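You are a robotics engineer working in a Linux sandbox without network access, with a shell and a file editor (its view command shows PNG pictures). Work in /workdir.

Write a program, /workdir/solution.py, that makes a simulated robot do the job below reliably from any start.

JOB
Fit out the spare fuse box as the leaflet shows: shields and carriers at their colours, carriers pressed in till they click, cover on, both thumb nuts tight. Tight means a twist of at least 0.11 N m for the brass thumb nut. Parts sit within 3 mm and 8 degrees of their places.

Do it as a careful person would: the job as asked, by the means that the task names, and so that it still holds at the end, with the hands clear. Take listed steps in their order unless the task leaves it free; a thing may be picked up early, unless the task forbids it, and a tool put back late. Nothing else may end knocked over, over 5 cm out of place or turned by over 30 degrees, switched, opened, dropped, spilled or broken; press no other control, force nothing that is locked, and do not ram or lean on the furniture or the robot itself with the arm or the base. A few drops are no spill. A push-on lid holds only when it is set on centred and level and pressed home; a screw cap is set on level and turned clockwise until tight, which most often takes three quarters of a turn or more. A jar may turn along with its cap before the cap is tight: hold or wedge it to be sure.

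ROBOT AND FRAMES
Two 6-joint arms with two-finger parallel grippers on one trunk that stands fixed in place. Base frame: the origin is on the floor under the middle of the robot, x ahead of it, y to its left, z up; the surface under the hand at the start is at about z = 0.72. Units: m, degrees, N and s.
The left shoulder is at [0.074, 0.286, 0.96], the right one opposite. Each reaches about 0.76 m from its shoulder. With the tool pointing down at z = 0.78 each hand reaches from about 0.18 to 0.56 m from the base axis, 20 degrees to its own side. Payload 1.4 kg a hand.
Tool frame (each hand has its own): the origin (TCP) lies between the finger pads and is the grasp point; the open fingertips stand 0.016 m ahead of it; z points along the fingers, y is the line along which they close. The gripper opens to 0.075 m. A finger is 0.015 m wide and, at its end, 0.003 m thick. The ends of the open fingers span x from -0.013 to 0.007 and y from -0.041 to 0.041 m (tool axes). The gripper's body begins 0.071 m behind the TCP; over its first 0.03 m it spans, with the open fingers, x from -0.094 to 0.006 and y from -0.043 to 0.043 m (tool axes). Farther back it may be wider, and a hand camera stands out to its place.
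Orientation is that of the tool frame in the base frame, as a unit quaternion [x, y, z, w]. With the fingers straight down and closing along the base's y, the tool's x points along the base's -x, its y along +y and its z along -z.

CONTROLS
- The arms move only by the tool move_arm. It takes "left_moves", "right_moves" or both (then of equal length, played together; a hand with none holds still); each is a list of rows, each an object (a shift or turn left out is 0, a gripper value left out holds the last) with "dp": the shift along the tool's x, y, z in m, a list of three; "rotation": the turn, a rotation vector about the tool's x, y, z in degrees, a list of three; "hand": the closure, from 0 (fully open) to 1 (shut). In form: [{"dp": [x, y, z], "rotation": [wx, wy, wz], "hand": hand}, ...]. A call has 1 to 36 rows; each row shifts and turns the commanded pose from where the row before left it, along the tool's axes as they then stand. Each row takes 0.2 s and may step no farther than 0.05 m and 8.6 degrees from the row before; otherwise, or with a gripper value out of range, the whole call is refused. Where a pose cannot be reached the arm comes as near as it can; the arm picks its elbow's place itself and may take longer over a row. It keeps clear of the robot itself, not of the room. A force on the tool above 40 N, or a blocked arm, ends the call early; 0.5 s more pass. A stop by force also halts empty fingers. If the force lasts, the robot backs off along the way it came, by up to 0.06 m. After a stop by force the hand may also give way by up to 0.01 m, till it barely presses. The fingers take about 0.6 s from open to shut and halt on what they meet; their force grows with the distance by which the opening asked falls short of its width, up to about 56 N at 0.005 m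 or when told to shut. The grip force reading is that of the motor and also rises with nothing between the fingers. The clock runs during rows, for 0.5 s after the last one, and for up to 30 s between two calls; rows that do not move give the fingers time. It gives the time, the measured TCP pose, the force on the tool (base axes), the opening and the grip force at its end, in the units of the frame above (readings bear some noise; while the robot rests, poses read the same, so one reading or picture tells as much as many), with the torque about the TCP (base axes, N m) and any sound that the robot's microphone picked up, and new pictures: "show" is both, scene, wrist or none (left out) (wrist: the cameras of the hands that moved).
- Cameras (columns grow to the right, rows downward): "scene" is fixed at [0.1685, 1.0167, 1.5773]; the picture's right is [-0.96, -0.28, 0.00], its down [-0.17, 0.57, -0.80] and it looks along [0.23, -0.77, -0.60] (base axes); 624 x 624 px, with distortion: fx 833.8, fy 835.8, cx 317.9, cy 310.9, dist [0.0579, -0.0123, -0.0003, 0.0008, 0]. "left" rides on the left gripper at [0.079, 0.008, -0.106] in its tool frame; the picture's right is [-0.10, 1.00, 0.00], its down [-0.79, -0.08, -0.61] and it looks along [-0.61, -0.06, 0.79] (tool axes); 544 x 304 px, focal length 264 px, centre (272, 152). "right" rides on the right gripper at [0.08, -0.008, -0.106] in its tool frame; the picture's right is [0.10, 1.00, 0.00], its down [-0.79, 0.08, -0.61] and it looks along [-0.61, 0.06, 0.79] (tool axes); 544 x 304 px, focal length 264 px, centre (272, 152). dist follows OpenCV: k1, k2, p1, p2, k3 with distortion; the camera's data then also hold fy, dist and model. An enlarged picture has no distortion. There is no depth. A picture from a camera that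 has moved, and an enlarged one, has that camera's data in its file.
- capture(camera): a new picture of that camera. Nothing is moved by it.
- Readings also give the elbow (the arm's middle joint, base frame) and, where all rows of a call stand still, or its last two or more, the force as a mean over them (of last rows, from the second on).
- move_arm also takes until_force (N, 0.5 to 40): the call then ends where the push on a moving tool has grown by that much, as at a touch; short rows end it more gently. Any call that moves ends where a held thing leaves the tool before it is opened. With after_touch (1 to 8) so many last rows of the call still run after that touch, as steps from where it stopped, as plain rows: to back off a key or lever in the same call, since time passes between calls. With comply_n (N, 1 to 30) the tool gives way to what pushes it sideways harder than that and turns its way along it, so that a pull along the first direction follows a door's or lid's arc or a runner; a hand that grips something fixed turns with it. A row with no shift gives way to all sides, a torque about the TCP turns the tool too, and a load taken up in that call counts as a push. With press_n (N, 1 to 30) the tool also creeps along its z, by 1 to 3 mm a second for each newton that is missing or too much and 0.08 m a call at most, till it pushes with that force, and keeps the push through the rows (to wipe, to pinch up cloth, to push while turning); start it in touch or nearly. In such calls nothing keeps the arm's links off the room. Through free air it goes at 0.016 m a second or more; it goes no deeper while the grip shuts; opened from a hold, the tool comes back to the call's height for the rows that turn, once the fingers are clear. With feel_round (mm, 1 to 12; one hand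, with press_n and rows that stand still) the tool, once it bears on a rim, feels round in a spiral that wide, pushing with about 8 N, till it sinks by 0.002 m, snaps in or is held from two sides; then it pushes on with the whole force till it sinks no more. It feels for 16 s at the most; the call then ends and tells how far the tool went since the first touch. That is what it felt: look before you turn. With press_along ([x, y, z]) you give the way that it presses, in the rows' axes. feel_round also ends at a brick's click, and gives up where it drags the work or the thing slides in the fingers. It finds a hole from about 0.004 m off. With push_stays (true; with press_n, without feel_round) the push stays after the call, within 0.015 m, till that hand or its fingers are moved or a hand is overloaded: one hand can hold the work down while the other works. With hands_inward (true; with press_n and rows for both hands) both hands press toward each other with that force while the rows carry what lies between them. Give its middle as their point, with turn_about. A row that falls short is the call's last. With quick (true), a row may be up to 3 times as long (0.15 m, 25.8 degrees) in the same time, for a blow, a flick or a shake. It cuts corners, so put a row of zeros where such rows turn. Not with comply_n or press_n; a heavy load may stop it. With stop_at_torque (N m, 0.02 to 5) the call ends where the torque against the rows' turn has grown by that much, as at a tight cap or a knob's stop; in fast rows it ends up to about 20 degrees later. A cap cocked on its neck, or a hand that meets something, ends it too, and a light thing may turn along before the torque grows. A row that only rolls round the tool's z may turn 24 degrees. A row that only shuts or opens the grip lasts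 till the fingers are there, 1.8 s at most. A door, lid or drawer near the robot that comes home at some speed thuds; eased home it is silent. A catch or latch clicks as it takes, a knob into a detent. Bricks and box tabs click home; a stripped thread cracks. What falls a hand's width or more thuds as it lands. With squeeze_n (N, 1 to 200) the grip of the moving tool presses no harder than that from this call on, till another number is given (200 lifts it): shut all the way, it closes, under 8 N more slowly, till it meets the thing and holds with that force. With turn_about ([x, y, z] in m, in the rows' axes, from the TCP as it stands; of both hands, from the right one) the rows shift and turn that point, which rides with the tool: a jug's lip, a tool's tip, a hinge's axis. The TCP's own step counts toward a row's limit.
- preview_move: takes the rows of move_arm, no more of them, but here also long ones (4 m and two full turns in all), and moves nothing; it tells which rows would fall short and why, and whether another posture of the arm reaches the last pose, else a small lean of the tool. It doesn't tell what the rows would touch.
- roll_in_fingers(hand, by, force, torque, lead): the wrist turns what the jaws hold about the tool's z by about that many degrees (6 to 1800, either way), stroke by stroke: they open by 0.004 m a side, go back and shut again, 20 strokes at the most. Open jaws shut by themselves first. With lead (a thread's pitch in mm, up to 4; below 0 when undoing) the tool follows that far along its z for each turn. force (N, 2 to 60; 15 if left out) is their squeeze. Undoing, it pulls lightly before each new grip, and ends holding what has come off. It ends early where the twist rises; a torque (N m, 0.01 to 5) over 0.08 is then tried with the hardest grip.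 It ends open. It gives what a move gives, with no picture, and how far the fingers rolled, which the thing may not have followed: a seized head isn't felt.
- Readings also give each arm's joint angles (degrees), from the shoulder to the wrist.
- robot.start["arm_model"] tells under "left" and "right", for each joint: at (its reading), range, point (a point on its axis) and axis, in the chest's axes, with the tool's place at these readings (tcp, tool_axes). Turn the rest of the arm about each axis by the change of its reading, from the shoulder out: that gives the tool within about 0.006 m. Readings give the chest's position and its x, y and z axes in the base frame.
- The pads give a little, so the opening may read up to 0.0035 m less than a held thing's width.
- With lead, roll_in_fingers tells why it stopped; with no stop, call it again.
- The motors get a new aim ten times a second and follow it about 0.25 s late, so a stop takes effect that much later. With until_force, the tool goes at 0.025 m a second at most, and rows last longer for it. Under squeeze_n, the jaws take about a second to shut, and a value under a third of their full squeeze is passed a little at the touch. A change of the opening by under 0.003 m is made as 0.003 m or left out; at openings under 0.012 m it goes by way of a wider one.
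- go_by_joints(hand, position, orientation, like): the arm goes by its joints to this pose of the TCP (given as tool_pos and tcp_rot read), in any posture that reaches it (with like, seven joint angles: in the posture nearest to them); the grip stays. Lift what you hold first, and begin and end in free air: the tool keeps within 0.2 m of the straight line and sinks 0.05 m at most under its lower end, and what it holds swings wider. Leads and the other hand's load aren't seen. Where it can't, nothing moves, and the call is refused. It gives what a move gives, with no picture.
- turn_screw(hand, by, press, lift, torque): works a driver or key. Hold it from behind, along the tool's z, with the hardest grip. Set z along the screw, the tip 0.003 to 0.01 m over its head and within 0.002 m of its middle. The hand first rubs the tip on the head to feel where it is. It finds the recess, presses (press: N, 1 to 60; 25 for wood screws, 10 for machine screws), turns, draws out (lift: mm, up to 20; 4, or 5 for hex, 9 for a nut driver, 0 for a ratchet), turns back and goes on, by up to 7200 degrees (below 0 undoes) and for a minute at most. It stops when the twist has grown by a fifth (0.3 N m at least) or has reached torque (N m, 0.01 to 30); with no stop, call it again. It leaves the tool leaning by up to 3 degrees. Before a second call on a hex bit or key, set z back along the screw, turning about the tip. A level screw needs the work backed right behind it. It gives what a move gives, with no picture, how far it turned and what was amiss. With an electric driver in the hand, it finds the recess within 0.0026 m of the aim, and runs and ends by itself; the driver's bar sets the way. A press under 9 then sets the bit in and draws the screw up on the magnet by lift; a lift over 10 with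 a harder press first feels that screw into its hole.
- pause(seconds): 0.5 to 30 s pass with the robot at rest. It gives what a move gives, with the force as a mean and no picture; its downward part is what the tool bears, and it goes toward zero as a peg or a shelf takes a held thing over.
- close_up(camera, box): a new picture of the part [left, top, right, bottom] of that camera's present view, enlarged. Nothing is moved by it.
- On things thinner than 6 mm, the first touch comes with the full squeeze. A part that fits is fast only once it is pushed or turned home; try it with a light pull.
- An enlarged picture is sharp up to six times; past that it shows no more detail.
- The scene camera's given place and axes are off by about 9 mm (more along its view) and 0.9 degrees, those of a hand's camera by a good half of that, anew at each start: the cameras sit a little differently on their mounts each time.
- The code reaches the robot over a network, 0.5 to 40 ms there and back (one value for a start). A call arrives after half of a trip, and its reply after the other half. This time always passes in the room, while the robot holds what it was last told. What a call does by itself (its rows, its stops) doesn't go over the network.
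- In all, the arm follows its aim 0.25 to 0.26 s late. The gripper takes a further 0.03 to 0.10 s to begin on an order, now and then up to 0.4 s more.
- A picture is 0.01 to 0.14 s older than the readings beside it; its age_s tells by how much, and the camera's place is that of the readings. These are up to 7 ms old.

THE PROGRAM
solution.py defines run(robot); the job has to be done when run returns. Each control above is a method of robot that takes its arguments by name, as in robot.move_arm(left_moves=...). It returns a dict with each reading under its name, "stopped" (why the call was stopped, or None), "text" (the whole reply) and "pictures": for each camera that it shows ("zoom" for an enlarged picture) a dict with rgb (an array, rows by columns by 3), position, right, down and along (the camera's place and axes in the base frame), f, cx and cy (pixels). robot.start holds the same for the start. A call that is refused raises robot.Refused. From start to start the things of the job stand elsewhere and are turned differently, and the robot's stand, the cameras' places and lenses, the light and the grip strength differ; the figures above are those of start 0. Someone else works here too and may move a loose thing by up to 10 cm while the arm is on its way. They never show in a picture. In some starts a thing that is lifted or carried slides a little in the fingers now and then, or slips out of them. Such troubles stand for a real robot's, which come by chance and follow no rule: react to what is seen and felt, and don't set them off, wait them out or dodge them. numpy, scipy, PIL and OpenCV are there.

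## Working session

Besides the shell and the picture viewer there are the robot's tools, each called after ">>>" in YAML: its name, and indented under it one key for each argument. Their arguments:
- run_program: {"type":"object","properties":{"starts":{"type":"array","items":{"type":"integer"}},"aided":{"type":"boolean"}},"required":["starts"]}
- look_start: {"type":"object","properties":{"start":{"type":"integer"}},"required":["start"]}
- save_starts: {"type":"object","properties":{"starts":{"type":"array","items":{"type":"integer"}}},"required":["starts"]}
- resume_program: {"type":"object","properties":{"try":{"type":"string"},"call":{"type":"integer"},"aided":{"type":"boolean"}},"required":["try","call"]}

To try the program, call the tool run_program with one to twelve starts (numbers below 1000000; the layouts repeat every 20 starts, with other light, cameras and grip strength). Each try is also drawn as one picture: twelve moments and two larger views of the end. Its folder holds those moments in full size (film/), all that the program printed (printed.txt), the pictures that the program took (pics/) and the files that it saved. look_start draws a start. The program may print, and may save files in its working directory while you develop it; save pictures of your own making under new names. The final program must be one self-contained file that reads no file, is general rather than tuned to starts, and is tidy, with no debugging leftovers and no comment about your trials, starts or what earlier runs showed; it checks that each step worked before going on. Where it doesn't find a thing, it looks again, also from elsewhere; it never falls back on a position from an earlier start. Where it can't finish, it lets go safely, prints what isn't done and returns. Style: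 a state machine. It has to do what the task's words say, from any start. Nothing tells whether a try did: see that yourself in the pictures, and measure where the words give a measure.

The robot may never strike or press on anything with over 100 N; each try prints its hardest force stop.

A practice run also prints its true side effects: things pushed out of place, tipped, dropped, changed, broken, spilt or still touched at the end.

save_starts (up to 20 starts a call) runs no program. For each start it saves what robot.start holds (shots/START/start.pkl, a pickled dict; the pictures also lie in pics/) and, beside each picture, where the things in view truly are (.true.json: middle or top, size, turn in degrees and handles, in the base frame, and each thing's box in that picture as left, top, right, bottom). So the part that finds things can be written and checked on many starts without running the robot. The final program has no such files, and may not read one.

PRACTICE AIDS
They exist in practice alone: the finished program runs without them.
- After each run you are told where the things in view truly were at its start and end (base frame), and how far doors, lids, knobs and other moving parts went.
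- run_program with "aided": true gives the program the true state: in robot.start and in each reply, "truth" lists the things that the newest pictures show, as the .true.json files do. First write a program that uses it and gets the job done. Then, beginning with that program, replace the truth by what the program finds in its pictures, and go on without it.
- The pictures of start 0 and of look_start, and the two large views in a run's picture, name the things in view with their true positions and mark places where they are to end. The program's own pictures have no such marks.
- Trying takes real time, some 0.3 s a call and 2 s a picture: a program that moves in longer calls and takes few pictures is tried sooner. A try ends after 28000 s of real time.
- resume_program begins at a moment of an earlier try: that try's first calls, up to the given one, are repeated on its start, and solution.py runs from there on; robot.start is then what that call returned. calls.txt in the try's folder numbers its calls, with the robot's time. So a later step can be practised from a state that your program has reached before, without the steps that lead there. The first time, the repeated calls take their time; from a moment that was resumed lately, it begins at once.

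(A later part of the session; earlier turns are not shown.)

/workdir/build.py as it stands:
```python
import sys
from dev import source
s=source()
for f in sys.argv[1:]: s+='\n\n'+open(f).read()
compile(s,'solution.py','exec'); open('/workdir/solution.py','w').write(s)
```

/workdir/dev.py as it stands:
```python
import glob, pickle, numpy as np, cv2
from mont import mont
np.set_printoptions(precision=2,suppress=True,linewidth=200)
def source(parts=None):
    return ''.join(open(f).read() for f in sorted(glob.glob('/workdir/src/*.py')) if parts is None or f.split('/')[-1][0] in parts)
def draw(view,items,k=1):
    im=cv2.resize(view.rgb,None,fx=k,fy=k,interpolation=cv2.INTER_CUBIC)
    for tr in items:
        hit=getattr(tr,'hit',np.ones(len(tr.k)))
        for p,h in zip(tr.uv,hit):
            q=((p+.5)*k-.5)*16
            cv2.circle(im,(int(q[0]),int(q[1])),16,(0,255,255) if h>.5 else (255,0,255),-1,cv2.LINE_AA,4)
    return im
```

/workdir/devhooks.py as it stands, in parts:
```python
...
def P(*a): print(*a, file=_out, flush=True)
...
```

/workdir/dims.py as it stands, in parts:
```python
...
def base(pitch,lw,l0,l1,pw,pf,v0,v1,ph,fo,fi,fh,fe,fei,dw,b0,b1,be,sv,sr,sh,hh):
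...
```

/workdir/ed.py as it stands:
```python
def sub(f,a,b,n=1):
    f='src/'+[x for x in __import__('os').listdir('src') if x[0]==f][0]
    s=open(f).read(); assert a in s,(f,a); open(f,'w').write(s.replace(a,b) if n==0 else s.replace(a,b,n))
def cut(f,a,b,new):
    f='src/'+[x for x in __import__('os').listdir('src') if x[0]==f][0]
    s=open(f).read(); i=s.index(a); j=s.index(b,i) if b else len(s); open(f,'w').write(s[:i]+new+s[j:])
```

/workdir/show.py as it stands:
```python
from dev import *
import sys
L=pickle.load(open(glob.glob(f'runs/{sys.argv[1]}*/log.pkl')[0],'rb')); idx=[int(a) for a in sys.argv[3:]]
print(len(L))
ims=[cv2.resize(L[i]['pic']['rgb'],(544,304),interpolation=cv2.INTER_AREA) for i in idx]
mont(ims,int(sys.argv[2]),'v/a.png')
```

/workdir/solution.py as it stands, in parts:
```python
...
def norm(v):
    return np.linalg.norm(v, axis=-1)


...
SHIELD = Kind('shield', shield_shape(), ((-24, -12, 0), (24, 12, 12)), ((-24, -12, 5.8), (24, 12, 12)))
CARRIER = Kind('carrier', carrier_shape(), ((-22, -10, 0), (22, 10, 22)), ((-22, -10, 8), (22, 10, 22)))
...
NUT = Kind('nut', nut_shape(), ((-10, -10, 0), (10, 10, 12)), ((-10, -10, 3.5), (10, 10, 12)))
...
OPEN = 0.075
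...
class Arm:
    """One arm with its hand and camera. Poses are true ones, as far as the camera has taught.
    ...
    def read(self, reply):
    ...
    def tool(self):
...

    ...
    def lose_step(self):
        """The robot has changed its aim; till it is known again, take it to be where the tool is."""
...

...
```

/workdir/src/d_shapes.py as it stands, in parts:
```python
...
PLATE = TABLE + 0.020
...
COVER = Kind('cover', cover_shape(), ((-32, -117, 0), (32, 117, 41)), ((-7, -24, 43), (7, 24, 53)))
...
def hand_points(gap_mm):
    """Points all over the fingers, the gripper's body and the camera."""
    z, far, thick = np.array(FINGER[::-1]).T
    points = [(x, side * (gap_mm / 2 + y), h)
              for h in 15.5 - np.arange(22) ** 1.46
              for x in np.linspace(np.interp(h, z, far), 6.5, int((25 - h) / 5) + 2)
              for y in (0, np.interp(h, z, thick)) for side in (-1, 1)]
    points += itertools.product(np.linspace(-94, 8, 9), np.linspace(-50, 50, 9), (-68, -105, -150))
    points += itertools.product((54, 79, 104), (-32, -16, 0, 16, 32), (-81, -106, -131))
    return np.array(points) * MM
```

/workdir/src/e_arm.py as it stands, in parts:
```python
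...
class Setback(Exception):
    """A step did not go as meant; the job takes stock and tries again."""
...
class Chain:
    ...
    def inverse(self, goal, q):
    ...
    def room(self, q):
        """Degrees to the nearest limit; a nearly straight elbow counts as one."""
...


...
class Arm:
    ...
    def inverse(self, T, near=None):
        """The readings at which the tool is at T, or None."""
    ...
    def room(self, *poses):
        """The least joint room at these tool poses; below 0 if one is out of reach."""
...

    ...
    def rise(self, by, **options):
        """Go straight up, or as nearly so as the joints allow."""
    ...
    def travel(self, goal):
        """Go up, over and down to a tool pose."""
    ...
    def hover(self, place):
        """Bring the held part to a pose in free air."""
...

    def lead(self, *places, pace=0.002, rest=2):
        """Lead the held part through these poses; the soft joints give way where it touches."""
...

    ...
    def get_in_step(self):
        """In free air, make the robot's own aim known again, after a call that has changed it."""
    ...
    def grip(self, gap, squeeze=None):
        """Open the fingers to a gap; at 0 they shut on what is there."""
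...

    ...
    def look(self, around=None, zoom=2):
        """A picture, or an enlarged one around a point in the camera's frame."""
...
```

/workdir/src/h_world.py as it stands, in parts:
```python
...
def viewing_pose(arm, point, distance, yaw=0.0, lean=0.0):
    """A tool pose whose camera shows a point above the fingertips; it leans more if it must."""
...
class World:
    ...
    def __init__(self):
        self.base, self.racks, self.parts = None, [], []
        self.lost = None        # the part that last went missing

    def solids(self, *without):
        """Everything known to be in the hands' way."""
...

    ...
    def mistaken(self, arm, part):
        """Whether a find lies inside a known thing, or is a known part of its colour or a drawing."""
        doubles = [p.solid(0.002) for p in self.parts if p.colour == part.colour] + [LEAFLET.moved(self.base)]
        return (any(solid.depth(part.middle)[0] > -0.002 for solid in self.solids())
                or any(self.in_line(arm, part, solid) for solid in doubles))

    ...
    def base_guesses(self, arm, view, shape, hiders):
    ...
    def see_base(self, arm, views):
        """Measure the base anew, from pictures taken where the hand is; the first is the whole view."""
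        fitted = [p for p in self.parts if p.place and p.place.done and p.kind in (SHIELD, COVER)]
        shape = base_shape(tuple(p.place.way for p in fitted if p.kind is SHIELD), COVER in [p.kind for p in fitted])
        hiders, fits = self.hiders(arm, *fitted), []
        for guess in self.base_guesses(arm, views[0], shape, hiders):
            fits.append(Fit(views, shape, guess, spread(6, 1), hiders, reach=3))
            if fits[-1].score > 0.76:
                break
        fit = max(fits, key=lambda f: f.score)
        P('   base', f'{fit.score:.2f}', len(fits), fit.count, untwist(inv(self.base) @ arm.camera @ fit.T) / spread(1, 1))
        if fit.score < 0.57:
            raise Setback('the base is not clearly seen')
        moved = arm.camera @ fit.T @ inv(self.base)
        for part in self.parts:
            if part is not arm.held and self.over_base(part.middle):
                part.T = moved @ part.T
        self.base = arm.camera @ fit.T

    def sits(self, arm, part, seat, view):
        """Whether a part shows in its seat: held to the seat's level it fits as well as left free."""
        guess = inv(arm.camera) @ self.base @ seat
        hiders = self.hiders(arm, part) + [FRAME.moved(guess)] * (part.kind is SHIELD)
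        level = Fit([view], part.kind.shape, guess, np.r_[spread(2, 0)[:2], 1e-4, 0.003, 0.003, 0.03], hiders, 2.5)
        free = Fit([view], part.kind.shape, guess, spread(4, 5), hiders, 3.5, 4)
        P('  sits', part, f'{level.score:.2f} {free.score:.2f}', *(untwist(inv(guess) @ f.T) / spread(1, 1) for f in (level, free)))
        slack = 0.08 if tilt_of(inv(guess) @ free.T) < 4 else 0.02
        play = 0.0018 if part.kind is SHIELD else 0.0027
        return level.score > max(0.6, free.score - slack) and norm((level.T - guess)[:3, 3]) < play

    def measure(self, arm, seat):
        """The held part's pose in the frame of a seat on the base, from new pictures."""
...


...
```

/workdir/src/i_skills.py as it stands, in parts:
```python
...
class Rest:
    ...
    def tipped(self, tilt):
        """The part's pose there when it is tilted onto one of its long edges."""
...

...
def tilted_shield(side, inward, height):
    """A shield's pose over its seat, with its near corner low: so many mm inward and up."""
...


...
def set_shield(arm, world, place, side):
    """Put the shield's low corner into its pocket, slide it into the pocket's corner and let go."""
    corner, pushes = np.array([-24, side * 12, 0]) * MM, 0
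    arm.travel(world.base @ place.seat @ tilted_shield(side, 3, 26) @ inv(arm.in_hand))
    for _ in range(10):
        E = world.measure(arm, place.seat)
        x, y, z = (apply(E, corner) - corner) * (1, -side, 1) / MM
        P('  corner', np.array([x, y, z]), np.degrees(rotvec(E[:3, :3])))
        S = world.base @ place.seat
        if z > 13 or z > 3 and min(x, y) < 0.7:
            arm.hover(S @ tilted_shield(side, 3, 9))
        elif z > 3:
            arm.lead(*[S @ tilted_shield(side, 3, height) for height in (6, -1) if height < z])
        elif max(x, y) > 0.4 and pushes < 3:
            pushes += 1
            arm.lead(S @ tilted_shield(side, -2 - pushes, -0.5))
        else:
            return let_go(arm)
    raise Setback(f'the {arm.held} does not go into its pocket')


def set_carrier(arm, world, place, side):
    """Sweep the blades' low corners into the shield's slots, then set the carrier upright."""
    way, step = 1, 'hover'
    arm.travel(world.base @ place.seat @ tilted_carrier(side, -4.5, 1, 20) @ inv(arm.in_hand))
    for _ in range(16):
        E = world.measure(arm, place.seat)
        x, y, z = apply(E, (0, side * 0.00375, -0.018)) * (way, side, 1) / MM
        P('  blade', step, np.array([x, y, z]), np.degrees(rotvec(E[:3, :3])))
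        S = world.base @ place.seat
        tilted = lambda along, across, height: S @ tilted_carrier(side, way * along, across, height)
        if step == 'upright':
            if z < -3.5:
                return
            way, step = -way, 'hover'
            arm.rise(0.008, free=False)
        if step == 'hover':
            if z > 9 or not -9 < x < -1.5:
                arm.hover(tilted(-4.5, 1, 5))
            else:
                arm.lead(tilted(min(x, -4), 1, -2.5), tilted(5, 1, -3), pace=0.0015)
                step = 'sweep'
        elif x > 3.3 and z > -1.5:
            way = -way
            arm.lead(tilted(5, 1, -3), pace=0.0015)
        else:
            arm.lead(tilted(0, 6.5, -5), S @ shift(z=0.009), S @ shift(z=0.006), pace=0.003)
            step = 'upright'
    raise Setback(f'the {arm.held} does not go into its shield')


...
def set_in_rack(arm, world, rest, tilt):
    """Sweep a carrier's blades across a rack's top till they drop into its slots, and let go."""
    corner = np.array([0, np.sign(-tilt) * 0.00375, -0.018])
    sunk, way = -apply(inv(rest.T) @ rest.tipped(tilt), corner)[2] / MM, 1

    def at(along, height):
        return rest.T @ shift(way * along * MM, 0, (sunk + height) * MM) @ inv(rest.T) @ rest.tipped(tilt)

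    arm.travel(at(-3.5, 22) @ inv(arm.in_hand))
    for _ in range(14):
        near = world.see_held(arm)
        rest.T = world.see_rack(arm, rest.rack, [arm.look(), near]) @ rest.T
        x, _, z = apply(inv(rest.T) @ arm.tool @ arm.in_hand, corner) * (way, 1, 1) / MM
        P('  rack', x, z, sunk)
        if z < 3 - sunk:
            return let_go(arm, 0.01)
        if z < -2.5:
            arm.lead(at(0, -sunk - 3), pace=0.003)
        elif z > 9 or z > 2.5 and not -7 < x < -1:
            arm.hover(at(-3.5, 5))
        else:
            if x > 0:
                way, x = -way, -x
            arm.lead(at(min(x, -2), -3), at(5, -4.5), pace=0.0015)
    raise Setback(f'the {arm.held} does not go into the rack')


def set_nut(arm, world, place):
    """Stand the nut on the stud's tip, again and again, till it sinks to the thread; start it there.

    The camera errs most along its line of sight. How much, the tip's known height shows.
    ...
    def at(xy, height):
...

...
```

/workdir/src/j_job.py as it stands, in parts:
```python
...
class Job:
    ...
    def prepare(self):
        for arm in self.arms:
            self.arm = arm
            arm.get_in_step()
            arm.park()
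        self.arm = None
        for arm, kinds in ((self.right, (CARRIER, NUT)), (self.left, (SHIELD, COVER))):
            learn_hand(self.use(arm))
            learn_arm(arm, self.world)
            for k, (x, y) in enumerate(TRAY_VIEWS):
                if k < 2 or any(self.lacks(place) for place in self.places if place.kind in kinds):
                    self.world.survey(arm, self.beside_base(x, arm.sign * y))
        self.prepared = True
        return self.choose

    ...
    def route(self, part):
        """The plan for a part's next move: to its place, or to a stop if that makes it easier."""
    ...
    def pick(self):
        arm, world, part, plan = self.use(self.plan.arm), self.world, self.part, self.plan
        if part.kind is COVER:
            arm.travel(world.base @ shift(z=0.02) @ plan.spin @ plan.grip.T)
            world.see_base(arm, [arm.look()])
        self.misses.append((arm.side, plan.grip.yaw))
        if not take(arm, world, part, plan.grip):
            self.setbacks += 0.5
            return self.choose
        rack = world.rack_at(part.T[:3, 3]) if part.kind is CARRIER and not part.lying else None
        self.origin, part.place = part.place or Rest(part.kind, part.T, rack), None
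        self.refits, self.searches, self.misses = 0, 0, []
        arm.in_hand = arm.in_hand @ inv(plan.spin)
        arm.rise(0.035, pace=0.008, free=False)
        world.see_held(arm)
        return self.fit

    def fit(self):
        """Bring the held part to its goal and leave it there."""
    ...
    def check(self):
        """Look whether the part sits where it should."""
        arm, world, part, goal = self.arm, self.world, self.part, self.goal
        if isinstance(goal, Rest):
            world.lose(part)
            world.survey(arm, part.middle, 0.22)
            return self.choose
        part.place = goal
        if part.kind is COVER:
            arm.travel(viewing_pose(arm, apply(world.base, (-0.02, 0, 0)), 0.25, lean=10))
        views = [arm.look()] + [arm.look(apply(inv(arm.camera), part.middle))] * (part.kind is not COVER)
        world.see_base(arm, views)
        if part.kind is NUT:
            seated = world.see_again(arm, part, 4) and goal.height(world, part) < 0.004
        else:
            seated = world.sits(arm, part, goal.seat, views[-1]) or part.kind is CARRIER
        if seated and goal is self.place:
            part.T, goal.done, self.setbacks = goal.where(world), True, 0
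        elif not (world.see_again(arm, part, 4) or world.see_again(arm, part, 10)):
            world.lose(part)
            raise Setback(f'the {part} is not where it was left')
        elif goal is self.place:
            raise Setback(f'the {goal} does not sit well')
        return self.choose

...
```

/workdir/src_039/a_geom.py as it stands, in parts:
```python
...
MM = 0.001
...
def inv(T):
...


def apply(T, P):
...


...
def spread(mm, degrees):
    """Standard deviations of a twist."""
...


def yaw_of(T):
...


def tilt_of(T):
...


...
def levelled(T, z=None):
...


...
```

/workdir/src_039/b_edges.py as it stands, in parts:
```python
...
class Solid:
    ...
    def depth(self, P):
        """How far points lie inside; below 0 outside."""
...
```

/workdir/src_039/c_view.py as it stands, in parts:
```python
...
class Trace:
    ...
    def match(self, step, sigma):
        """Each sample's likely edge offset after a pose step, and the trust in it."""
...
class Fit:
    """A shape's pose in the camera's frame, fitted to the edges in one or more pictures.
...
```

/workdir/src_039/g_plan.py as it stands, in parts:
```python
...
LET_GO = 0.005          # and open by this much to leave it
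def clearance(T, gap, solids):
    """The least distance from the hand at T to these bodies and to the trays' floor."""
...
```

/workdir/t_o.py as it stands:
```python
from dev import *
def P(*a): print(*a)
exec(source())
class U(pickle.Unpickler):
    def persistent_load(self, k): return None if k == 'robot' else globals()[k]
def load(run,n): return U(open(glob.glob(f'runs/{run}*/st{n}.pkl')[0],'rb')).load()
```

```bash
cd /workdir && python3 show.py 040_start104 2 164 175 176 260; python3 - <<'E'
import sys; sys.path.insert(0,'/workdir')
from t_o import *
import t_o,re
sts=sorted(int(re.findall(r'st(\d+)',f)[-1]) for f in glob.glob(f'runs/040_start104/st*.pkl')); print(sts)
j=load('040_start104',[s for s in sts if s<469][-1]); w=j.world
for p in w.parts:
    if not p.place: print(p,p.T[:3,3]*1000,round(yaw_of(p.T)),round(tilt_of(p.T)),p.score)
for r in w.racks: print(r.T[:3,3]*1000,yaw_of(r.T))
part=[p for p in w.parts if str(p)=='blue carrier'][0]
j.place=[p for p in j.places if not p.done][0]
pl=j.route(part); print(pl.cost,pl.goal.T[:3,3],pl.side,pl.spin[0,0],pl.grip.yaw,pl.grip.lean,pl.grip.aside)
T=pl.goal.tipped(pl.side)@pl.spin@pl.grip.T
print(T, clearance(T,pl.grip.width+LET_GO,w.solids(part)), j.right.room(T), j.right.inverse(T))
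E
```

```text
393
[45, 71, 102, 107, 133, 159, 185, 211, 246, 283, 317, 469, 471, 473, 482, 484, 510, 544, 580, 613, 642, 667, 800, 955]
white carrier [ 342.13 -320.03  743.59] 0 0 0.8422762450772557
brass nut [ 515.75 -363.31  721.69] 0 1 0.8242758936470226
brass nut [ 527.46 -291.44  721.63] 0 0 0.8298889368845687
blue carrier [ 487.39 -328.81  725.55] -49 94 0.7161972320176919
white carrier [ 428.92 -392.1   744.38] 0 1 0.8494422747188276
cream cover [492.99 287.46 721.27] 0 1 0.8246795984545289
[ 343.05 -322.24  741.66] -0.47303004381922636
[ 429.77 -324.76  742.78] -0.19100778857562054
15.356977560725083 [ 0.43 -0.25  0.74] -30 -1.0 90 20 0.006
[[ 0.02  1.   -0.02  0.43]
 [ 0.77 -0.    0.64 -0.26]
 [ 0.64 -0.03 -0.77  0.76]
 [ 0.    0.    0.    1.  ]] 0.003269299868906561 37.641101950993566 [-17.21  52.05  99.28  41.59  51.43  68.57]
```

View /workdir/v/a.png

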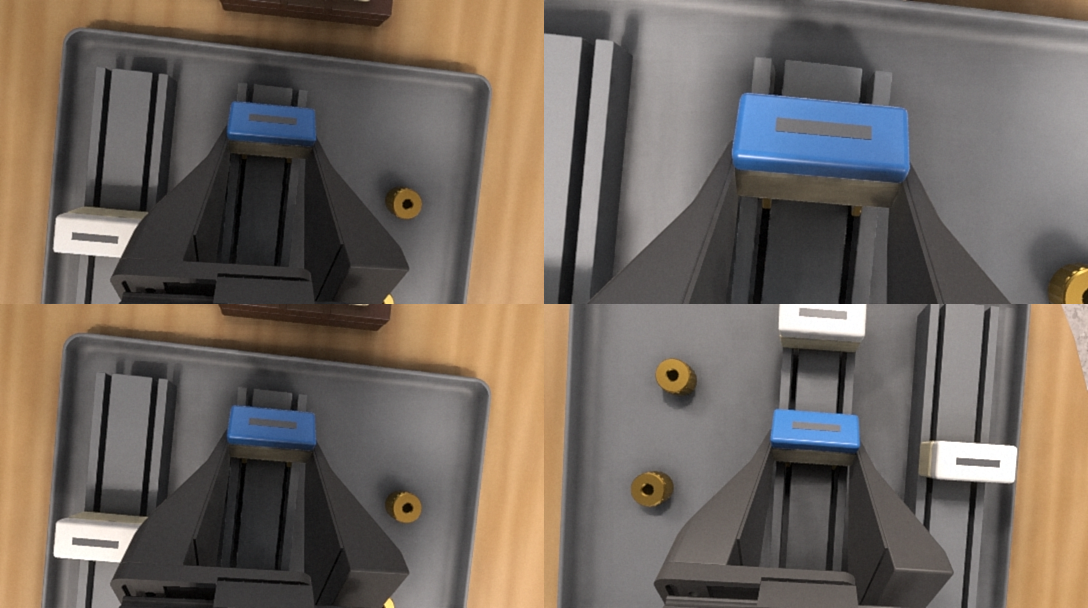

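```bash
cd /workdir && awk '/^== cream/{p=1} /^== brass/{p=0} p' runs/040_start119/log.txt | grep -v -e '   off' | cut -c1-150 | head -70; echo; grep -B34 -A14 'does not go into its pocket' runs/040_start123/log.txt | grep -v -e held -e '   base'| cut -c1-150; echo; grep -B24 -A34 'does not sit well' runs/040_start126/log.txt | grep -v -e held -e '   base' -e '   off'| cut -c1-150; echo;  grep -A24 'left the tool' runs/040_start121/log.txt | grep -v -e held -e '   base' -e '   off'| cut -c1-150
```

```text
== cream cover -> cream cover left 1.3 180 20 0
# pick 602.9
   base 0.71 4 556 [-0.12 -1.71 -2.05  0.28  0.07 -0.  ]
   see cream cover 0.78 [-1.   -2.71 -0.08  0.12 -0.09  0.19]
   see cream cover 0.78 [-0.15  2.06 -0.38  0.24  0.11 -0.32]
   see cream cover 0.76 [ 0.42 -0.6  -0.05 -0.18 -0.14  0.18]
   gap 0.0495 0.048 43.4
   held 0.80 [-0.03  0.44  0.04  0.18 -0.01  0.05] 0
# fit 626.8
   held 0.81 [-0.23 -0.07  0.02  0.04  0.2   0.02] 0
  holes [ 0.  0. 40.] [ 0.  0. 40.] [-0.46  1.2  38.43] [-0.99  1.2  39.48]
  holes [ 0.  0. 24.] [ 0.  0. 30.] [-0.25  1.4  20.46] [-0.44  1.29 27.14]
   held 0.80 [ 0.04  0.07  0.05  0.01 -0.15  0.01] 0
  holes [ 0.  0. 17.] [ 0.   0.  22.5] [ 0.78  1.4  16.05] [ 0.34  1.29 22.68]
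  holes [0. 0. 3.] [ 0.   0.  15.5] [ 0.12 -0.77  3.85] [ 0.2  -1.05 14.75]
  holes [0 0 1] [ 0.  0. 17.] [-0.16 -0.88  3.98] [ 0.29 -1.29 17.15]
  holes [0 0 1] [0. 0. 3.] [2.27 1.28 5.26] [2.08 1.27 7.94]
  holes [ 0  0 -5] [ 0  0 -5] [ 1.02 -0.29  3.2 ] [ 0.58 -0.3   2.32]
  holes [ 2  0 -5] [ 2  0 -5] [1.72 1.   3.06] [1.4  1.   2.65]
  holes [-2  0 -5] [-2  0 -5] [ 0.45 -1.01  4.14] [ 0.49 -1.01  3.54]
# check 654.0
   base 0.71 4 337 [-0.38 -1.18  2.42 -0.99 -0.62 -0.56]
  sits cream cover 0.69 0.80 [ 2.5   1.12  0.1   0.14  0.23 -0.03] [ 0.46 -0.77  2.59  0.63  0.57  0.37]
   see cream cover 0.80 [-0.02  0.34 -1.24  0.78  0.6   0.37]
!! the cream cover does not sit well
# recover 656.3
# choose 660.0
@ call 459
== cream cover -> cream cover left 1.2 0 20 0
# pick 660.0
   base 0.79 1 41 [ 2.43  3.7  -2.52  0.59  0.04  0.57]
   see cream cover 0.78 [ 0.37 -0.02  2.77 -0.42  0.16 -0.11]
   see cream cover 0.78 [-1.29 -0.66 -2.13 -0.17 -0.05 -0.3 ]
   see cream cover 0.77 [-1.94 -2.08  0.03 -0.1  -0.14 -0.29]
   gap 0.0491 0.048 43.7
   held 0.81 [-0.95 -0.02 -2.12  0.2   0.49  0.15] 0
# fit 673.2
   held 0.81 [ 0.09  0.02  0.03  0.   -0.16  0.01] 0
  holes [ 0.  0. 40.] [ 0.  0. 40.] [-1.84  2.33 38.21] [-2.24  2.33 39.66]
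  holes [ 0.  0. 24.] [ 0.  0. 30.] [ 0.31  1.03 20.94] [-1.36  0.93 27.15]
   held 0.81 [-0.06  0.   -0.03 -0.02  0.11 -0.02] 0
  holes [ 0.  0. 17.] [ 0.   0.  22.5] [-0.06  1.29 15.84] [-1.26  1.2  21.74]
  holes [0. 0. 3.] [ 0.   0.  15.5] [ 2.9  -4.02 11.91] [ 2.51 -4.15 19.38]
  holes [ 2.9  -4.02 22.  ] [ 2.9  -4.02 25.  ] [ 3.51 -3.48 20.66] [ 3.31 -3.5  23.76]
   held 0.82 [-0.01 -0.08  0.06 -0.04 -0.01  0.03] 0
  holes [-1.16  1.61 17.  ] [-1.16  1.61 22.5 ] [-2.49  1.93 14.2 ] [-2.21  1.85 20.24]
  holes [-1.16  1.61  3.  ] [-1.16  1.61 15.5 ] [-1.59 -1.85  3.64] [-1.47 -2.1  14.09]
  holes [0 0 1] [ 0.  0. 17.] [-1.6  -1.95  3.52] [-1.18 -2.35 16.38]
  holes [0 0 1] [0. 0. 3.] [ 0.18 -0.11  1.85] [ 0.16 -0.12  3.92]
  holes [ 0  0 -5] [ 0  0 -5] [ 0.05  0.18 -0.21] [-0.57  0.18  0.64]
# check 699.6
   base 0.73 4 341 [-2.14 -4.05  1.92 -0.58  0.77 -0.58]
  sits cream cover 0.80 0.80 [ 0.75  0.96 -0.    0.18 -0.42  0.  ] [ 0.97  0.79  0.09  0.51 -0.89  0.24]
# choose 701.9
@ call 491

   off [-0.8  -1.7   0.69]
   gap 0.0476 0.048 22.5
# fit 263.7
  corner [ 2.48  4.81 23.68] [11.3  -4.46  0.57]
  corner [0.52 2.   8.65] [ 9.27 -4.21  0.13]
  corner [1.06 4.5  6.93] [ 8.91 -4.32  0.38]
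  corner [3.69 1.69 2.12] [ 8.55 -4.73  0.54]
  corner [ 2.35 -4.17  3.75] [ 8.68 -4.99  0.96]
  corner [-0.52  0.41  8.04] [ 9.31 -4.71 -0.19]
  corner [2.33 3.06 8.18] [ 8.58 -4.2   0.12]
  corner [5.05 1.93 1.73] [ 8.56 -4.81  0.64]
  corner [ 1.41 -1.52  3.31] [ 9.64 -5.25  0.7 ]
  corner [-0.12  0.57  8.69] [ 9.63 -4.88  0.19]
!! the yellow shield does not go into its pocket
# recover 296.4
# replan 299.5
== yellow shield --> yellow shield in way 4 0.39002626232463256
# fit 299.5
  corner [ 2.88  2.36 27.74] [ 8.48 -4.54  0.22]
  corner [ 3.11  3.07 10.01] [ 9.16 -4.35  0.48]
  corner [4.47 1.69 0.42] [ 8.35 -4.75  0.52]

  corner [1.51 1.   7.18] [-8.55 -3.82 -0.31]
  corner [5.01 3.61 0.26] [-9.11 -4.76 -0.22]
  corner [ 1.15 -0.05  0.19] [-9.63 -5.05 -0.3 ]
  corner [ 0.42 -0.37  2.05] [-9.79 -5.1  -0.38]
  corner [-1.21 -1.49  3.43] [-9.66 -5.17 -0.46]
  corner [ 5.68  5.58 11.39] [-9.22 -4.9  -0.36]
  corner [4.12 4.   0.43] [-8.82 -4.55 -0.37]
# check 129.2
  sits white shield 0.33 0.74 [-2.26  0.71 -0.02  0.01  0.05 -0.25] [ 0.31 -2.89  7.14 -1.21  0.98 -1.18]
   see white shield 0.75 [-2.63  0.22  2.64  6.52  5.31 -0.65]
!! the white shield in way 1 does not sit well
# recover 129.2
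# choose 132.7
@ call 84
== white shield -> white shield in way 1 right 1.8 90 10 1
# pick 132.7
   see white shield 0.86 [ 0.96  2.44 -6.73  2.3  -0.72  0.49]
   see white shield 0.85 [ 0.49 -1.65 -0.44  0.32  0.37 -0.09]
   see white shield 0.84 [-0.26  0.06 -0.11  0.1  -0.11 -0.  ]
   gap 0.0476 0.048 21.9
# fit 153.3
  corner [ 1.75  3.62 30.28] [-11.69  -4.36   0.07]
  corner [1.21 2.97 9.23] [-6.47 -4.15  0.03]
  corner [4.33 6.8  0.52] [-8.99 -4.1  -0.77]
  corner [-0.03 -0.38 -0.31] [-9.52 -4.65 -0.58]
# check 167.3
  sits white shield 0.86 0.86 [-0.22  0.3  -0.02  0.01  0.01  0.08] [-0.25  0.44 -0.21  0.2   0.2   0.15]
# choose 167.3
@ call 111
== white shield -> white shield in way 2 left 0.5 180 10 1
# pick 167.3
   see white shield 0.83 [ 0.69  0.85 -1.74  0.3  -0.41  0.01]

# recover 195.1
# choose 200.5
@ call 141
# search 200.5
# choose 203.2
@ call 143
== green shield -> green shield in way 6 left 1.7 90 10 1
# pick 203.2
   see green shield 0.87 [ 3.03 -2.47 -4.79 -1.04 -2.35  0.17]
   see green shield 0.86 [ 0.47  1.48  0.26 -0.11 -0.14  0.25]
   see green shield 0.86 [ 0.3   0.12 -0.03  0.21 -0.18 -0.17]
   see green shield 0.86 [-0.23 -0.04  0.1   0.01  0.47  0.43]
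   gap 0.0475 0.048 21.0
# fit 222.4
  corner [ 2.8   2.65 25.16] [-8.22 -4.57 -0.32]
--
# recover 845.5
# choose 851.1
@ call 562
# search 851.1
# choose 854.2
@ call 564
== cream cover -> cream cover left 1.6 180 28 0
# pick 854.2
   see cream cover 0.83 [-5.14  3.76 -0.9   0.59 -0.11 -0.51]
   see cream cover 0.81 [-0.71  2.44 -0.16  0.2   0.15 -0.34]
   see cream cover 0.82 [-0.27 -0.11  0.8  -0.19  0.13 -0.04]
   see cream cover 0.82 [ 1.04 -1.19 -0.6  -0.05 -0.01  0.27]
   gap 0.0494 0.048 42.3
# fit 874.6
  holes [ 0.  0. 40.] [ 0.  0. 40.] [-2.82 -1.72 38.34] [-1.62 -1.73 38.42]
  holes [ 0.  0. 24.] [ 0.  0. 30.] [-2.42 -0.01 21.72] [-1.73 -0.1  27.79]
```

```bash
cd /workdir && for s in 104 114 115 116 117 118 119 120 121 123 131; do echo "--- $s"; grep -e '^  nut' -e '^  pull' -e '^== brass' -e '^!!.*nut' -e '^!!.*reach' runs/040_start$s/log.txt | cut -c1-110; grep -c holes runs/040_start$s/log.txt; grep stroke runs/040_start$s/log.txt | awk '{if ($2==0 && l) print l; l=$0} END{print l}' | cut -c1-150; done
```

```text
--- 104
== brass nut -> brass nut right 3.6 0 28 0
== brass nut -> brass nut left 0.5 0 10 0
  nut [0. 0.] [0. 0.] [0.83 0.4  4.93] [0.06 0.49 6.27] True 8.0
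== brass nut -> brass nut right 1.6 0 10 0
  nut [0. 0.] [0. 0.] [0.56 0.38 4.74] [-0.01  0.37  5.36] True 8.0
7
  stroke 10 80 -120 [0.04 0.   0.05 0.03 0.09 0.27 0.33]
  stroke 10 130 -70 [0.05 0.05 0.03 0.07 0.12 0.46 0.49]
--- 114
== brass nut -> brass nut right 2.8 0 28 0
== brass nut -> brass nut left 0.6 0 10 0
  nut [0. 0.] [0. 0.] [ 1.32 -0.12  3.92] [0.   0.01 5.75] True 8.0
== brass nut -> brass nut right 3.2 0 28 0
== brass nut -> brass nut left 0.6 0 10 0
  nut [0. 0.] [0. 0.] [0.35 0.57 5.46] [0.05 0.59 5.9 ] True 8.0
7
  stroke 10 110 -90 [0.04 0.01 0.04 0.08 0.14 0.22 0.28 0.26]
  stroke 10 70 -130 [0.07 0.04 0.05 0.17 0.15 0.15 0.07 0.37 0.41]
--- 115
== brass nut -> brass nut right 2.9 0 28 0
== brass nut -> brass nut left 0.6 0 10 0
  nut [0. 0.] [0. 0.] [ 0.32 -0.61  5.85] [-0.06 -0.56  6.39] True 8.0
== brass nut -> brass nut right 3.3 0 28 0
== brass nut -> brass nut left 0.6 0 10 0
  nut [0. 0.] [0. 0.] [0.71 0.78 4.83] [0.06 0.82 5.59] True 8.0
7
  stroke 10 100 -100 [0.06 0.05 0.03 0.03 0.23 0.3  0.3 ]
  stroke 10 70 -130 [0.02 0.05 0.05 0.04 0.11 0.46 0.4 ]
--- 116
== brass nut -> brass nut right 3.4 0 35 0
== brass nut -> brass nut left 0.6 0 10 0
  nut [0. 0.] [0. 0.] [0.91 0.11 4.73] [0.02 0.19 6.11] True 8.0
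== brass nut -> brass nut right 2.2 0 10 0
  nut [0. 0.] [0. 0.] [-0.31  0.53  6.69] [0.01 0.53 6.26] True 8.0
  pull 0.7779932424376579
7
  stroke 10 80 -120 [0.04 0.02 0.1  0.05 0.03 0.4  0.39]
  stroke 10 130 -70 [0.07 0.05 0.03 0.05 0.03 0.12 0.32 0.38]
--- 117
== brass nut -> brass nut right 3.9 0 35 0
== brass nut -> brass nut left 0.6 0 10 0
  nut [0. 0.] [0. 0.] [ 0.28 -2.81  7.53] [-0.2  -2.77  8.17] False 8.0
  pull 8.300118494080522
  nut [0.33 1.37] [0. 0.] [ 0.64 -0.15  4.76] [-0.01 -0.1   5.62] True 7.763225068005424
== brass nut -> brass nut right 1.7 0 10 0
  nut [0. 0.] [0. 0.] [0.9  0.93 4.83] [-0.03  0.91  5.94] True 8.0
7
  stroke 10 90 -110 [0.03 0.03 0.08 0.05 0.09 0.09 0.38 0.33]
  stroke 10 130 -70 [0.04 0.05 0.07 0.02 0.09 0.07 0.37 0.35]
--- 118
== brass nut -> brass nut right 3.9 0 20 0
== brass nut -> brass nut left 0.9 0 10 0
  nut [0. 0.] [0. 0.] [1.24 0.32 3.79] [0.05 0.46 5.43] True 8.0
== brass nut -> brass nut right 3.6 0 10 0
  nut [0. 0.] [0. 0.] [0.05 0.27 5.49] [-0.01  0.27  5.56] True 8.0
7
  stroke 10 100 -100 [0.05 0.06 0.05 0.   0.24 0.33]
  stroke 10 140 -60 [0.04 0.04 0.08 0.04 0.05 0.12 0.52 0.51]
--- 119
== brass nut -> brass nut right 3.4 0 35 0
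== brass nut -> brass nut left 0.5 0 10 0
  nut [0. 0.] [0. 0.] [-1.72  1.17  7.33] [0.08 1.03 4.68] True 8.0
  pull 9.629387096278585
  nut [ 1.2  -0.61] [0. 0.] [-1.48 -1.41  7.37] [-0.12 -1.52  5.37] True 8.0
  pull 1.2225709440778498
== brass nut -> brass nut right 1.2 0 10 0
  nut [0. 0.] [0. 0.] [-0.4  -0.04  5.28] [ 0.   -0.02  4.76] True 8.0
19
  stroke 10 80 -120 [0.05 0.06 0.08 0.05 0.11 0.09 0.34 0.36]
  stroke 10 130 -70 [0.04 0.05 0.03 0.05 0.29 0.37]
--- 120
== brass nut -> brass nut right 3.2 0 28 0
== brass nut -> brass nut right 2.8 0 28 0
== brass nut -> brass nut left 0.8 0 10 0
  nut [0. 0.] [0. 0.] [1.79 0.21 4.76] [0.02 0.32 6.9 ] True 8.0
== brass nut -> brass nut right 2.8 300 10 0
  nut [0. 0.] [0. 0.] [0.88 0.28 5.63] [-0.02  0.19  6.88] True 8.0
7
  stroke 10 80 -120 [0.04 0.03 0.06 0.05 0.29 0.27]
  stroke 10 130 -70 [0.07 0.07 0.05 0.07 0.06 0.06 0.16 0.16 0.23 0.3  0.34]
--- 121
== brass nut -> brass nut right 3.6 0 28 0
== brass nut -> brass nut left 2.3 0 10 0
  nut [0. 0.] [0. 0.] [1.28 0.19 4.02] [0.05 0.35 5.78] True 8.0
== brass nut -> brass nut right 4.6 0 28 0
== brass nut -> brass nut left 3.7 30 20 0
  nut [0. 0.] [0. 0.] [0.44 0.6  5.56] [0.05 0.63 5.93] True 8.0
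7
  stroke 10 100 -100 [0.06 0.06 0.02 0.17 0.19 0.24 0.31 0.38]
  stroke 10 70 -130 [0.03 0.08 0.05 0.22 0.29 0.35]
--- 123
== brass nut -> brass nut right 3.1 0 28 0
== brass nut -> brass nut left 0.7 0 10 0
  nut [0. 0.] [0. 0.] [-0.24 -0.71  5.3 ] [-0.1  -0.73  5.12] True 8.0
== brass nut -> brass nut right 1.5 0 10 0
  nut [0. 0.] [0. 0.] [-0.13  0.71  6.86] [0.03 0.7  6.67] True 8.0
  pull 2.4900090225596916
8
  stroke 10 80 -120 [0.02 0.05 0.05 0.03 0.22 0.31 0.35]
  stroke 10 140 -60 [0.03 0.05 0.08 0.03 0.25 0.29]
--- 131
== brass nut -> brass nut right 4.3 0 28 0
== brass nut -> brass nut left 3.0 0 20 0
  nut [0. 0.] [0. 0.] [1.7  0.14 4.14] [0.03 0.31 5.67] True 8.0
== brass nut -> brass nut right 4.6 0 20 0
  nut [0. 0.] [0. 0.] [0.96 0.98 5.06] [-0.17  0.27  6.2 ] True 8.0
7
  stroke 10 100 -100 [0.03 0.05 0.04 0.08 0.32 0.38]
  stroke 15 110 -30 [0.09 0.03 0.09 0.44 0.45]
```

```bash
cd /workdir && cat > t_stat.py <<'E'
import glob,re,sys,collections,numpy as np
cnt={'corner':collections.Counter(),'blade':collections.Counter()}
pushes=[]
for r in sys.argv[1:]:
  for f in sorted(glob.glob(f'runs/{r}_*/log.txt')):
    seq=[];key=None
    for l in open(f):
        if l.startswith('# '):
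            if seq:
                cnt[key][len(seq)]+=1
                if key=='corner':
                    for a,b in zip(seq,seq[1:]):
                        if a[2]<=3 and max(a[:2])>.4: pushes.append(np.r_[a,b])
            seq=[]
        m=re.match(r'  (corner|blade)[a-z ]*\[([^\]]*)\]',l)
        if m: key=m[1]; seq.append(np.array(m[2].split(),float))
for k in cnt: print(k,sorted(cnt[k].items()))
p=np.array(pushes); np.set_printoptions(precision=2,suppress=True,linewidth=200)
for lo,hi in ((-9,0),(0,.7),(.7,1.4),(1.4,2),(2,3)):
    q=p[(p[:,2]>lo)&(p[:,2]<=hi)]
    print(lo,hi,len(q),'rode up',(q[:,5]>3).mean().round(2),'over',(q[:,3:5].min(1)<-1.2).mean().round(2),'done',((q[:,3:5].max(1)<.4)&(q[:,5]<3)).mean().round(2), 'dz',(q[:,5]-q[:,2]).mean().round(2))
E
python3 t_stat.py 039 040; grep -h -o 'heard[^;]*' runs/040_*/calls.txt | sort | uniq -c | sort -rn | head; head -c 600 runs/040_start115/calls.txt
```

```text
corner [(4, 72), (5, 50), (6, 15), (7, 6), (8, 1), (9, 1), (10, 2)]
blade [(4, 137), (5, 23), (7, 4), (8, 3), (9, 1), (11, 1), (15, 1), (16, 1)]
-9 0 16 rode up 0.0 over 0.0 done 0.62 dz 0.58
0 0.7 115 rode up 0.0 over 0.0 done 0.69 dz 0.16
0.7 1.4 64 rode up 0.0 over 0.0 done 0.61 dz -0.27
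1.4 2 17 rode up 0.12 over 0.06 done 0.59 dz -0.56
2 3 11 rode up 0.36 over 0.27 done 0.27 dz -0.49
1 0.8 s go_by_joints
2 4.7 s move_arm
3 5.4 s go_by_joints
4 7.7 s move_arm
5 9.9 s move_arm
6 9.9 s close_up
7 14.2 s move_arm
8 14.2 s capture
9 16.7 s move_arm
10 16.7 s capture
11 20.4 s move_arm
12 20.4 s capture
13 24.5 s move_arm
14 24.5 s capture
15 27.6 s move_arm
16 27.6 s capture
17 31.5 s move_arm
18 31.5 s capture
19 36.4 s move_arm
20 36.4 s capture
21 41.8 s move_arm
22 41.8 s capture
23 46.0 s move_arm
24 46.0 s capture
25 51.1 s move_arm
26 53.4 s move_arm
27 53.5 s close_up
28 56.6 s move_arm
29 56.6 s capture
30 59.9 s move_arm
31 59.9 s capture
32 64.8 s move_arm
33 64.8 s 
```

```bash
cd /workdir && cp -r src src_040 && cat > e1.py <<'E'
from ed import *
sub('h','''        for guess in self.base_guesses(arm, views[0], shape, hiders):
            fits.append(Fit(views, shape, guess, spread(6, 1), hiders, reach=3))
''','''        for start in self.base_guesses(arm, views[0], shape, hiders):
            guess = inv(arm.camera) @ levelled(arm.camera @ start, PLATE)
            fits.append(Fit(views, shape, guess, spread(6, 1), hiders, reach=3, start=start))
''')
sub('h','''        if fit.score < 0.57:
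            raise Setback('the base is not clearly seen')
''','''        self.base_seen = fit.score > 0.57
        if not self.base_seen:
            raise Setback('the base is not clearly seen')
''')
sub('h','''    def sits(self''','''    def overlook_base(self, arm, yaw=0):
        """Measure the base from where the whole of it shows; gives the picture."""
        arm.travel(viewing_pose(arm, apply(self.base, (-0.02, 0, 0)), 0.25, yaw, 10))
        view = arm.look()
        self.see_base(arm, [view])
        return view

    def sits(self''')
sub('h',"        self.base, self.racks, self.parts = None, [], []\n","        self.base, self.base_seen, self.racks, self.parts = None, True, [], []\n")
sub('h','solid.depth(part.middle)[0] > -0.002','solid.depth(part.middle)[0] > 0')
sub('j','''        if part.kind is COVER:
            arm.travel(viewing_pose(arm, apply(world.base, (-0.02, 0, 0)), 0.25, lean=10))
        views = [arm.look()] + [arm.look(apply(inv(arm.camera), part.middle))] * (part.kind is not COVER)
        world.see_base(arm, views)
''','''        if part.kind is COVER:
            view = world.overlook_base(arm)
        else:
            view = arm.look(apply(inv(arm.camera), part.middle))
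            world.see_base(arm, [arm.look(), view])
''')
sub('j','world.sits(arm, part, goal.seat, views[-1])','world.sits(arm, part, goal.seat, view)')
sub('j','''            arm.get_in_step()
        if part is None''','''            arm.get_in_step()
        if not world.base_seen:
            world.overlook_base(arm, (20, 0, -20)[int(self.setbacks) % 3])
        if part is None''')
sub('d','''    points += itertools.product(np.linspace(-94, 8, 9), np.linspace(-50, 50, 9), (-68, -105, -150))
''','''    points += itertools.product(np.linspace(-94, 8, 9), np.linspace(-50, 50, 9), (-68, -105, -150))
    points += itertools.product([-94], np.linspace(-50, 50, 9), range(-75, -140, -7))
''')
sub('i','''        if z > 13 or z > 3 and min(x, y) < 0.7:
            arm.hover(S @ tilted_shield(side, 3, 9))
        elif z > 3:
            arm.lead(*[S @ tilted_shield(side, 3, height) for height in (6, -1) if height < z])
        elif max(x, y) > 0.4 and pushes < 3:
            pushes += 1
            arm.lead(S @ tilted_shield(side, -2 - pushes, -0.5))
''','''        if z > 13 or z > 3 and min(x, y) < 0.7:
            pushes = 0
            arm.hover(S @ tilted_shield(side, 3, 9))
        elif z > 3:
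            arm.lead(*[S @ tilted_shield(side, 3, height) for height in ((6, -1) if z > 6 else [1 - z])])
        elif max(x, y) > 0.4 and pushes < 3:
            pushes += 1
            arm.lead(S @ tilted_shield(side, -2 - pushes, min(-0.5, 0.3 - z)))
''')
sub('i','''    for _ in range(10):
        E = world.measure(arm, place.seat)
        x, y, z = (apply''','''    for _ in range(12):
        E = world.measure(arm, place.seat)
        x, y, z = (apply''')
sub('i','''    sunk, way = -apply(inv(rest.T) @ rest.tipped(tilt), corner)[2] / MM, 1
''','''    sunk = -apply(inv(rest.T) @ rest.tipped(tilt), corner)[2] / MM
    way, swept, presses = 1, False, 0
''')
sub('i','''        if z < -2.5:
            arm.lead(at(0, -sunk - 3), pace=0.003)
        elif z > 9 or z > 2.5 and not -7 < x < -1:
            arm.hover(at(-3.5, 5))
        else:
            if x > 0:
                way, x = -way, -x
            arm.lead(at(min(x, -2), -3), at(5, -4.5), pace=0.0015)
''','''        if z < -2.5:
            presses += 1
            if presses > 3:
                break
            arm.lead(at(0, -sunk - 3), pace=0.003)
        elif swept or z > 9 or not 1 < abs(x) < 6:
            if swept:
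                arm.rise(0.007, free=False)
            arm.hover(at(-3, 5))
            swept = False
        else:
            way, swept = -way if x > 0 else way, True
            arm.lead(at(-abs(x), -3), at(5, -4.5), pace=0.0015)
''')
sub('i','''    for _ in range(14):
        near = world''','''    for _ in range(16):
        near = world''')
E
python3 e1.py && python3 build.py devhooks.py && python3 lint.py | tail -3; cat > t1.py <<'E'
from t_o import *
import t_o,re
r=[]
for f in sorted(glob.glob('runs/040_*/st*.pkl')):
    j=U(open(f,'rb')).load(); r.append((tilt_of(j.world.base),(j.world.base[2,3]-PLATE)*1000))
r=np.array(r); print(np.percentile(r,[1,10,50,90,95,99],axis=0))
E
python3 t1.py
```

```text
unused globals {'_time', 'run'}
unused methods []
unused attrs set()
[[ 0.   -2.06]
 [ 0.14 -0.19]
 [ 0.38  0.62]
 [ 0.86  2.04]
 [ 1.3   2.4 ]
 [12.46  2.78]]
```

```bash
cd /workdir && cat > e1.py <<'E'
from ed import *
sub('h','''        arm.travel(viewing_pose(arm, apply(self.base, (-0.02, 0, 0)), 0.25, yaw, 10))
        view = arm.look()
''','''        T = viewing_pose(arm, apply(self.base, (-0.02, 0, 0)), 0.25, yaw, 10)
        if T is not None:
            arm.travel(T)
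        view = arm.look()
''')
E
python3 e1.py; cat > x_drop.py <<'E'

_D = dict(armed=False, n={})
def _prep(job):
    seed = int(job.left.wide.rgb.astype(np.int64).sum())
    _D['rng'] = np.random.default_rng(seed)
    _D['kinds'] = [{SHIELD: (0.8, 1), COVER: (0.7, 1)}, {CARRIER: (0.6, 1)}, {NUT: (0.7, 3), COVER: (0.6, 2), CARRIER: (0.15, 1)}][seed % 3]
    P('drop kinds', [k.name for k in _D['kinds']])
_travel = Arm.travel
def _travel2(self, goal):
    if self.held and self.held.kind in _D['kinds'] and norm((goal - self.tool)[:2, 3]) > 0.05:
        p, most = _D['kinds'][self.held.kind]; key = str(self.held)
        if _D['n'].get(key, 0) < most * (2 if key in ('brass nut', 'white shield', 'white carrier') else 1) and _D['rng'].random() < p:
            _D['n'][key] = _D['n'].get(key, 0) + 1; _D['armed'] = True
    _travel(self, goal)
Arm.travel = _travel2
_play = Arm.play
def _play2(self, rows, **o):
    if _D['armed']:
        _D['armed'] = False
        k = int(_D['rng'].integers(3, max(len(rows) - 4, 4)))
        rows = [dict(r) for r in rows[:k + 2]]; rows[k]['hand'] = float(np.clip(1 - (self.gap + 0.008) / OPEN, 0, 1))
        _play(self, rows, **o); self.lose_step()
        P('!! DROP', self.held, self.tool[:3, 3])
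        raise Setback('test drop')
    _play(self, rows, **o)
Arm.play = _play2
E
python3 build.py devhooks.py x_drop.py; python3 -c "import ast;ast.parse(open('solution.py').read())"
```

```text
(no output)
```

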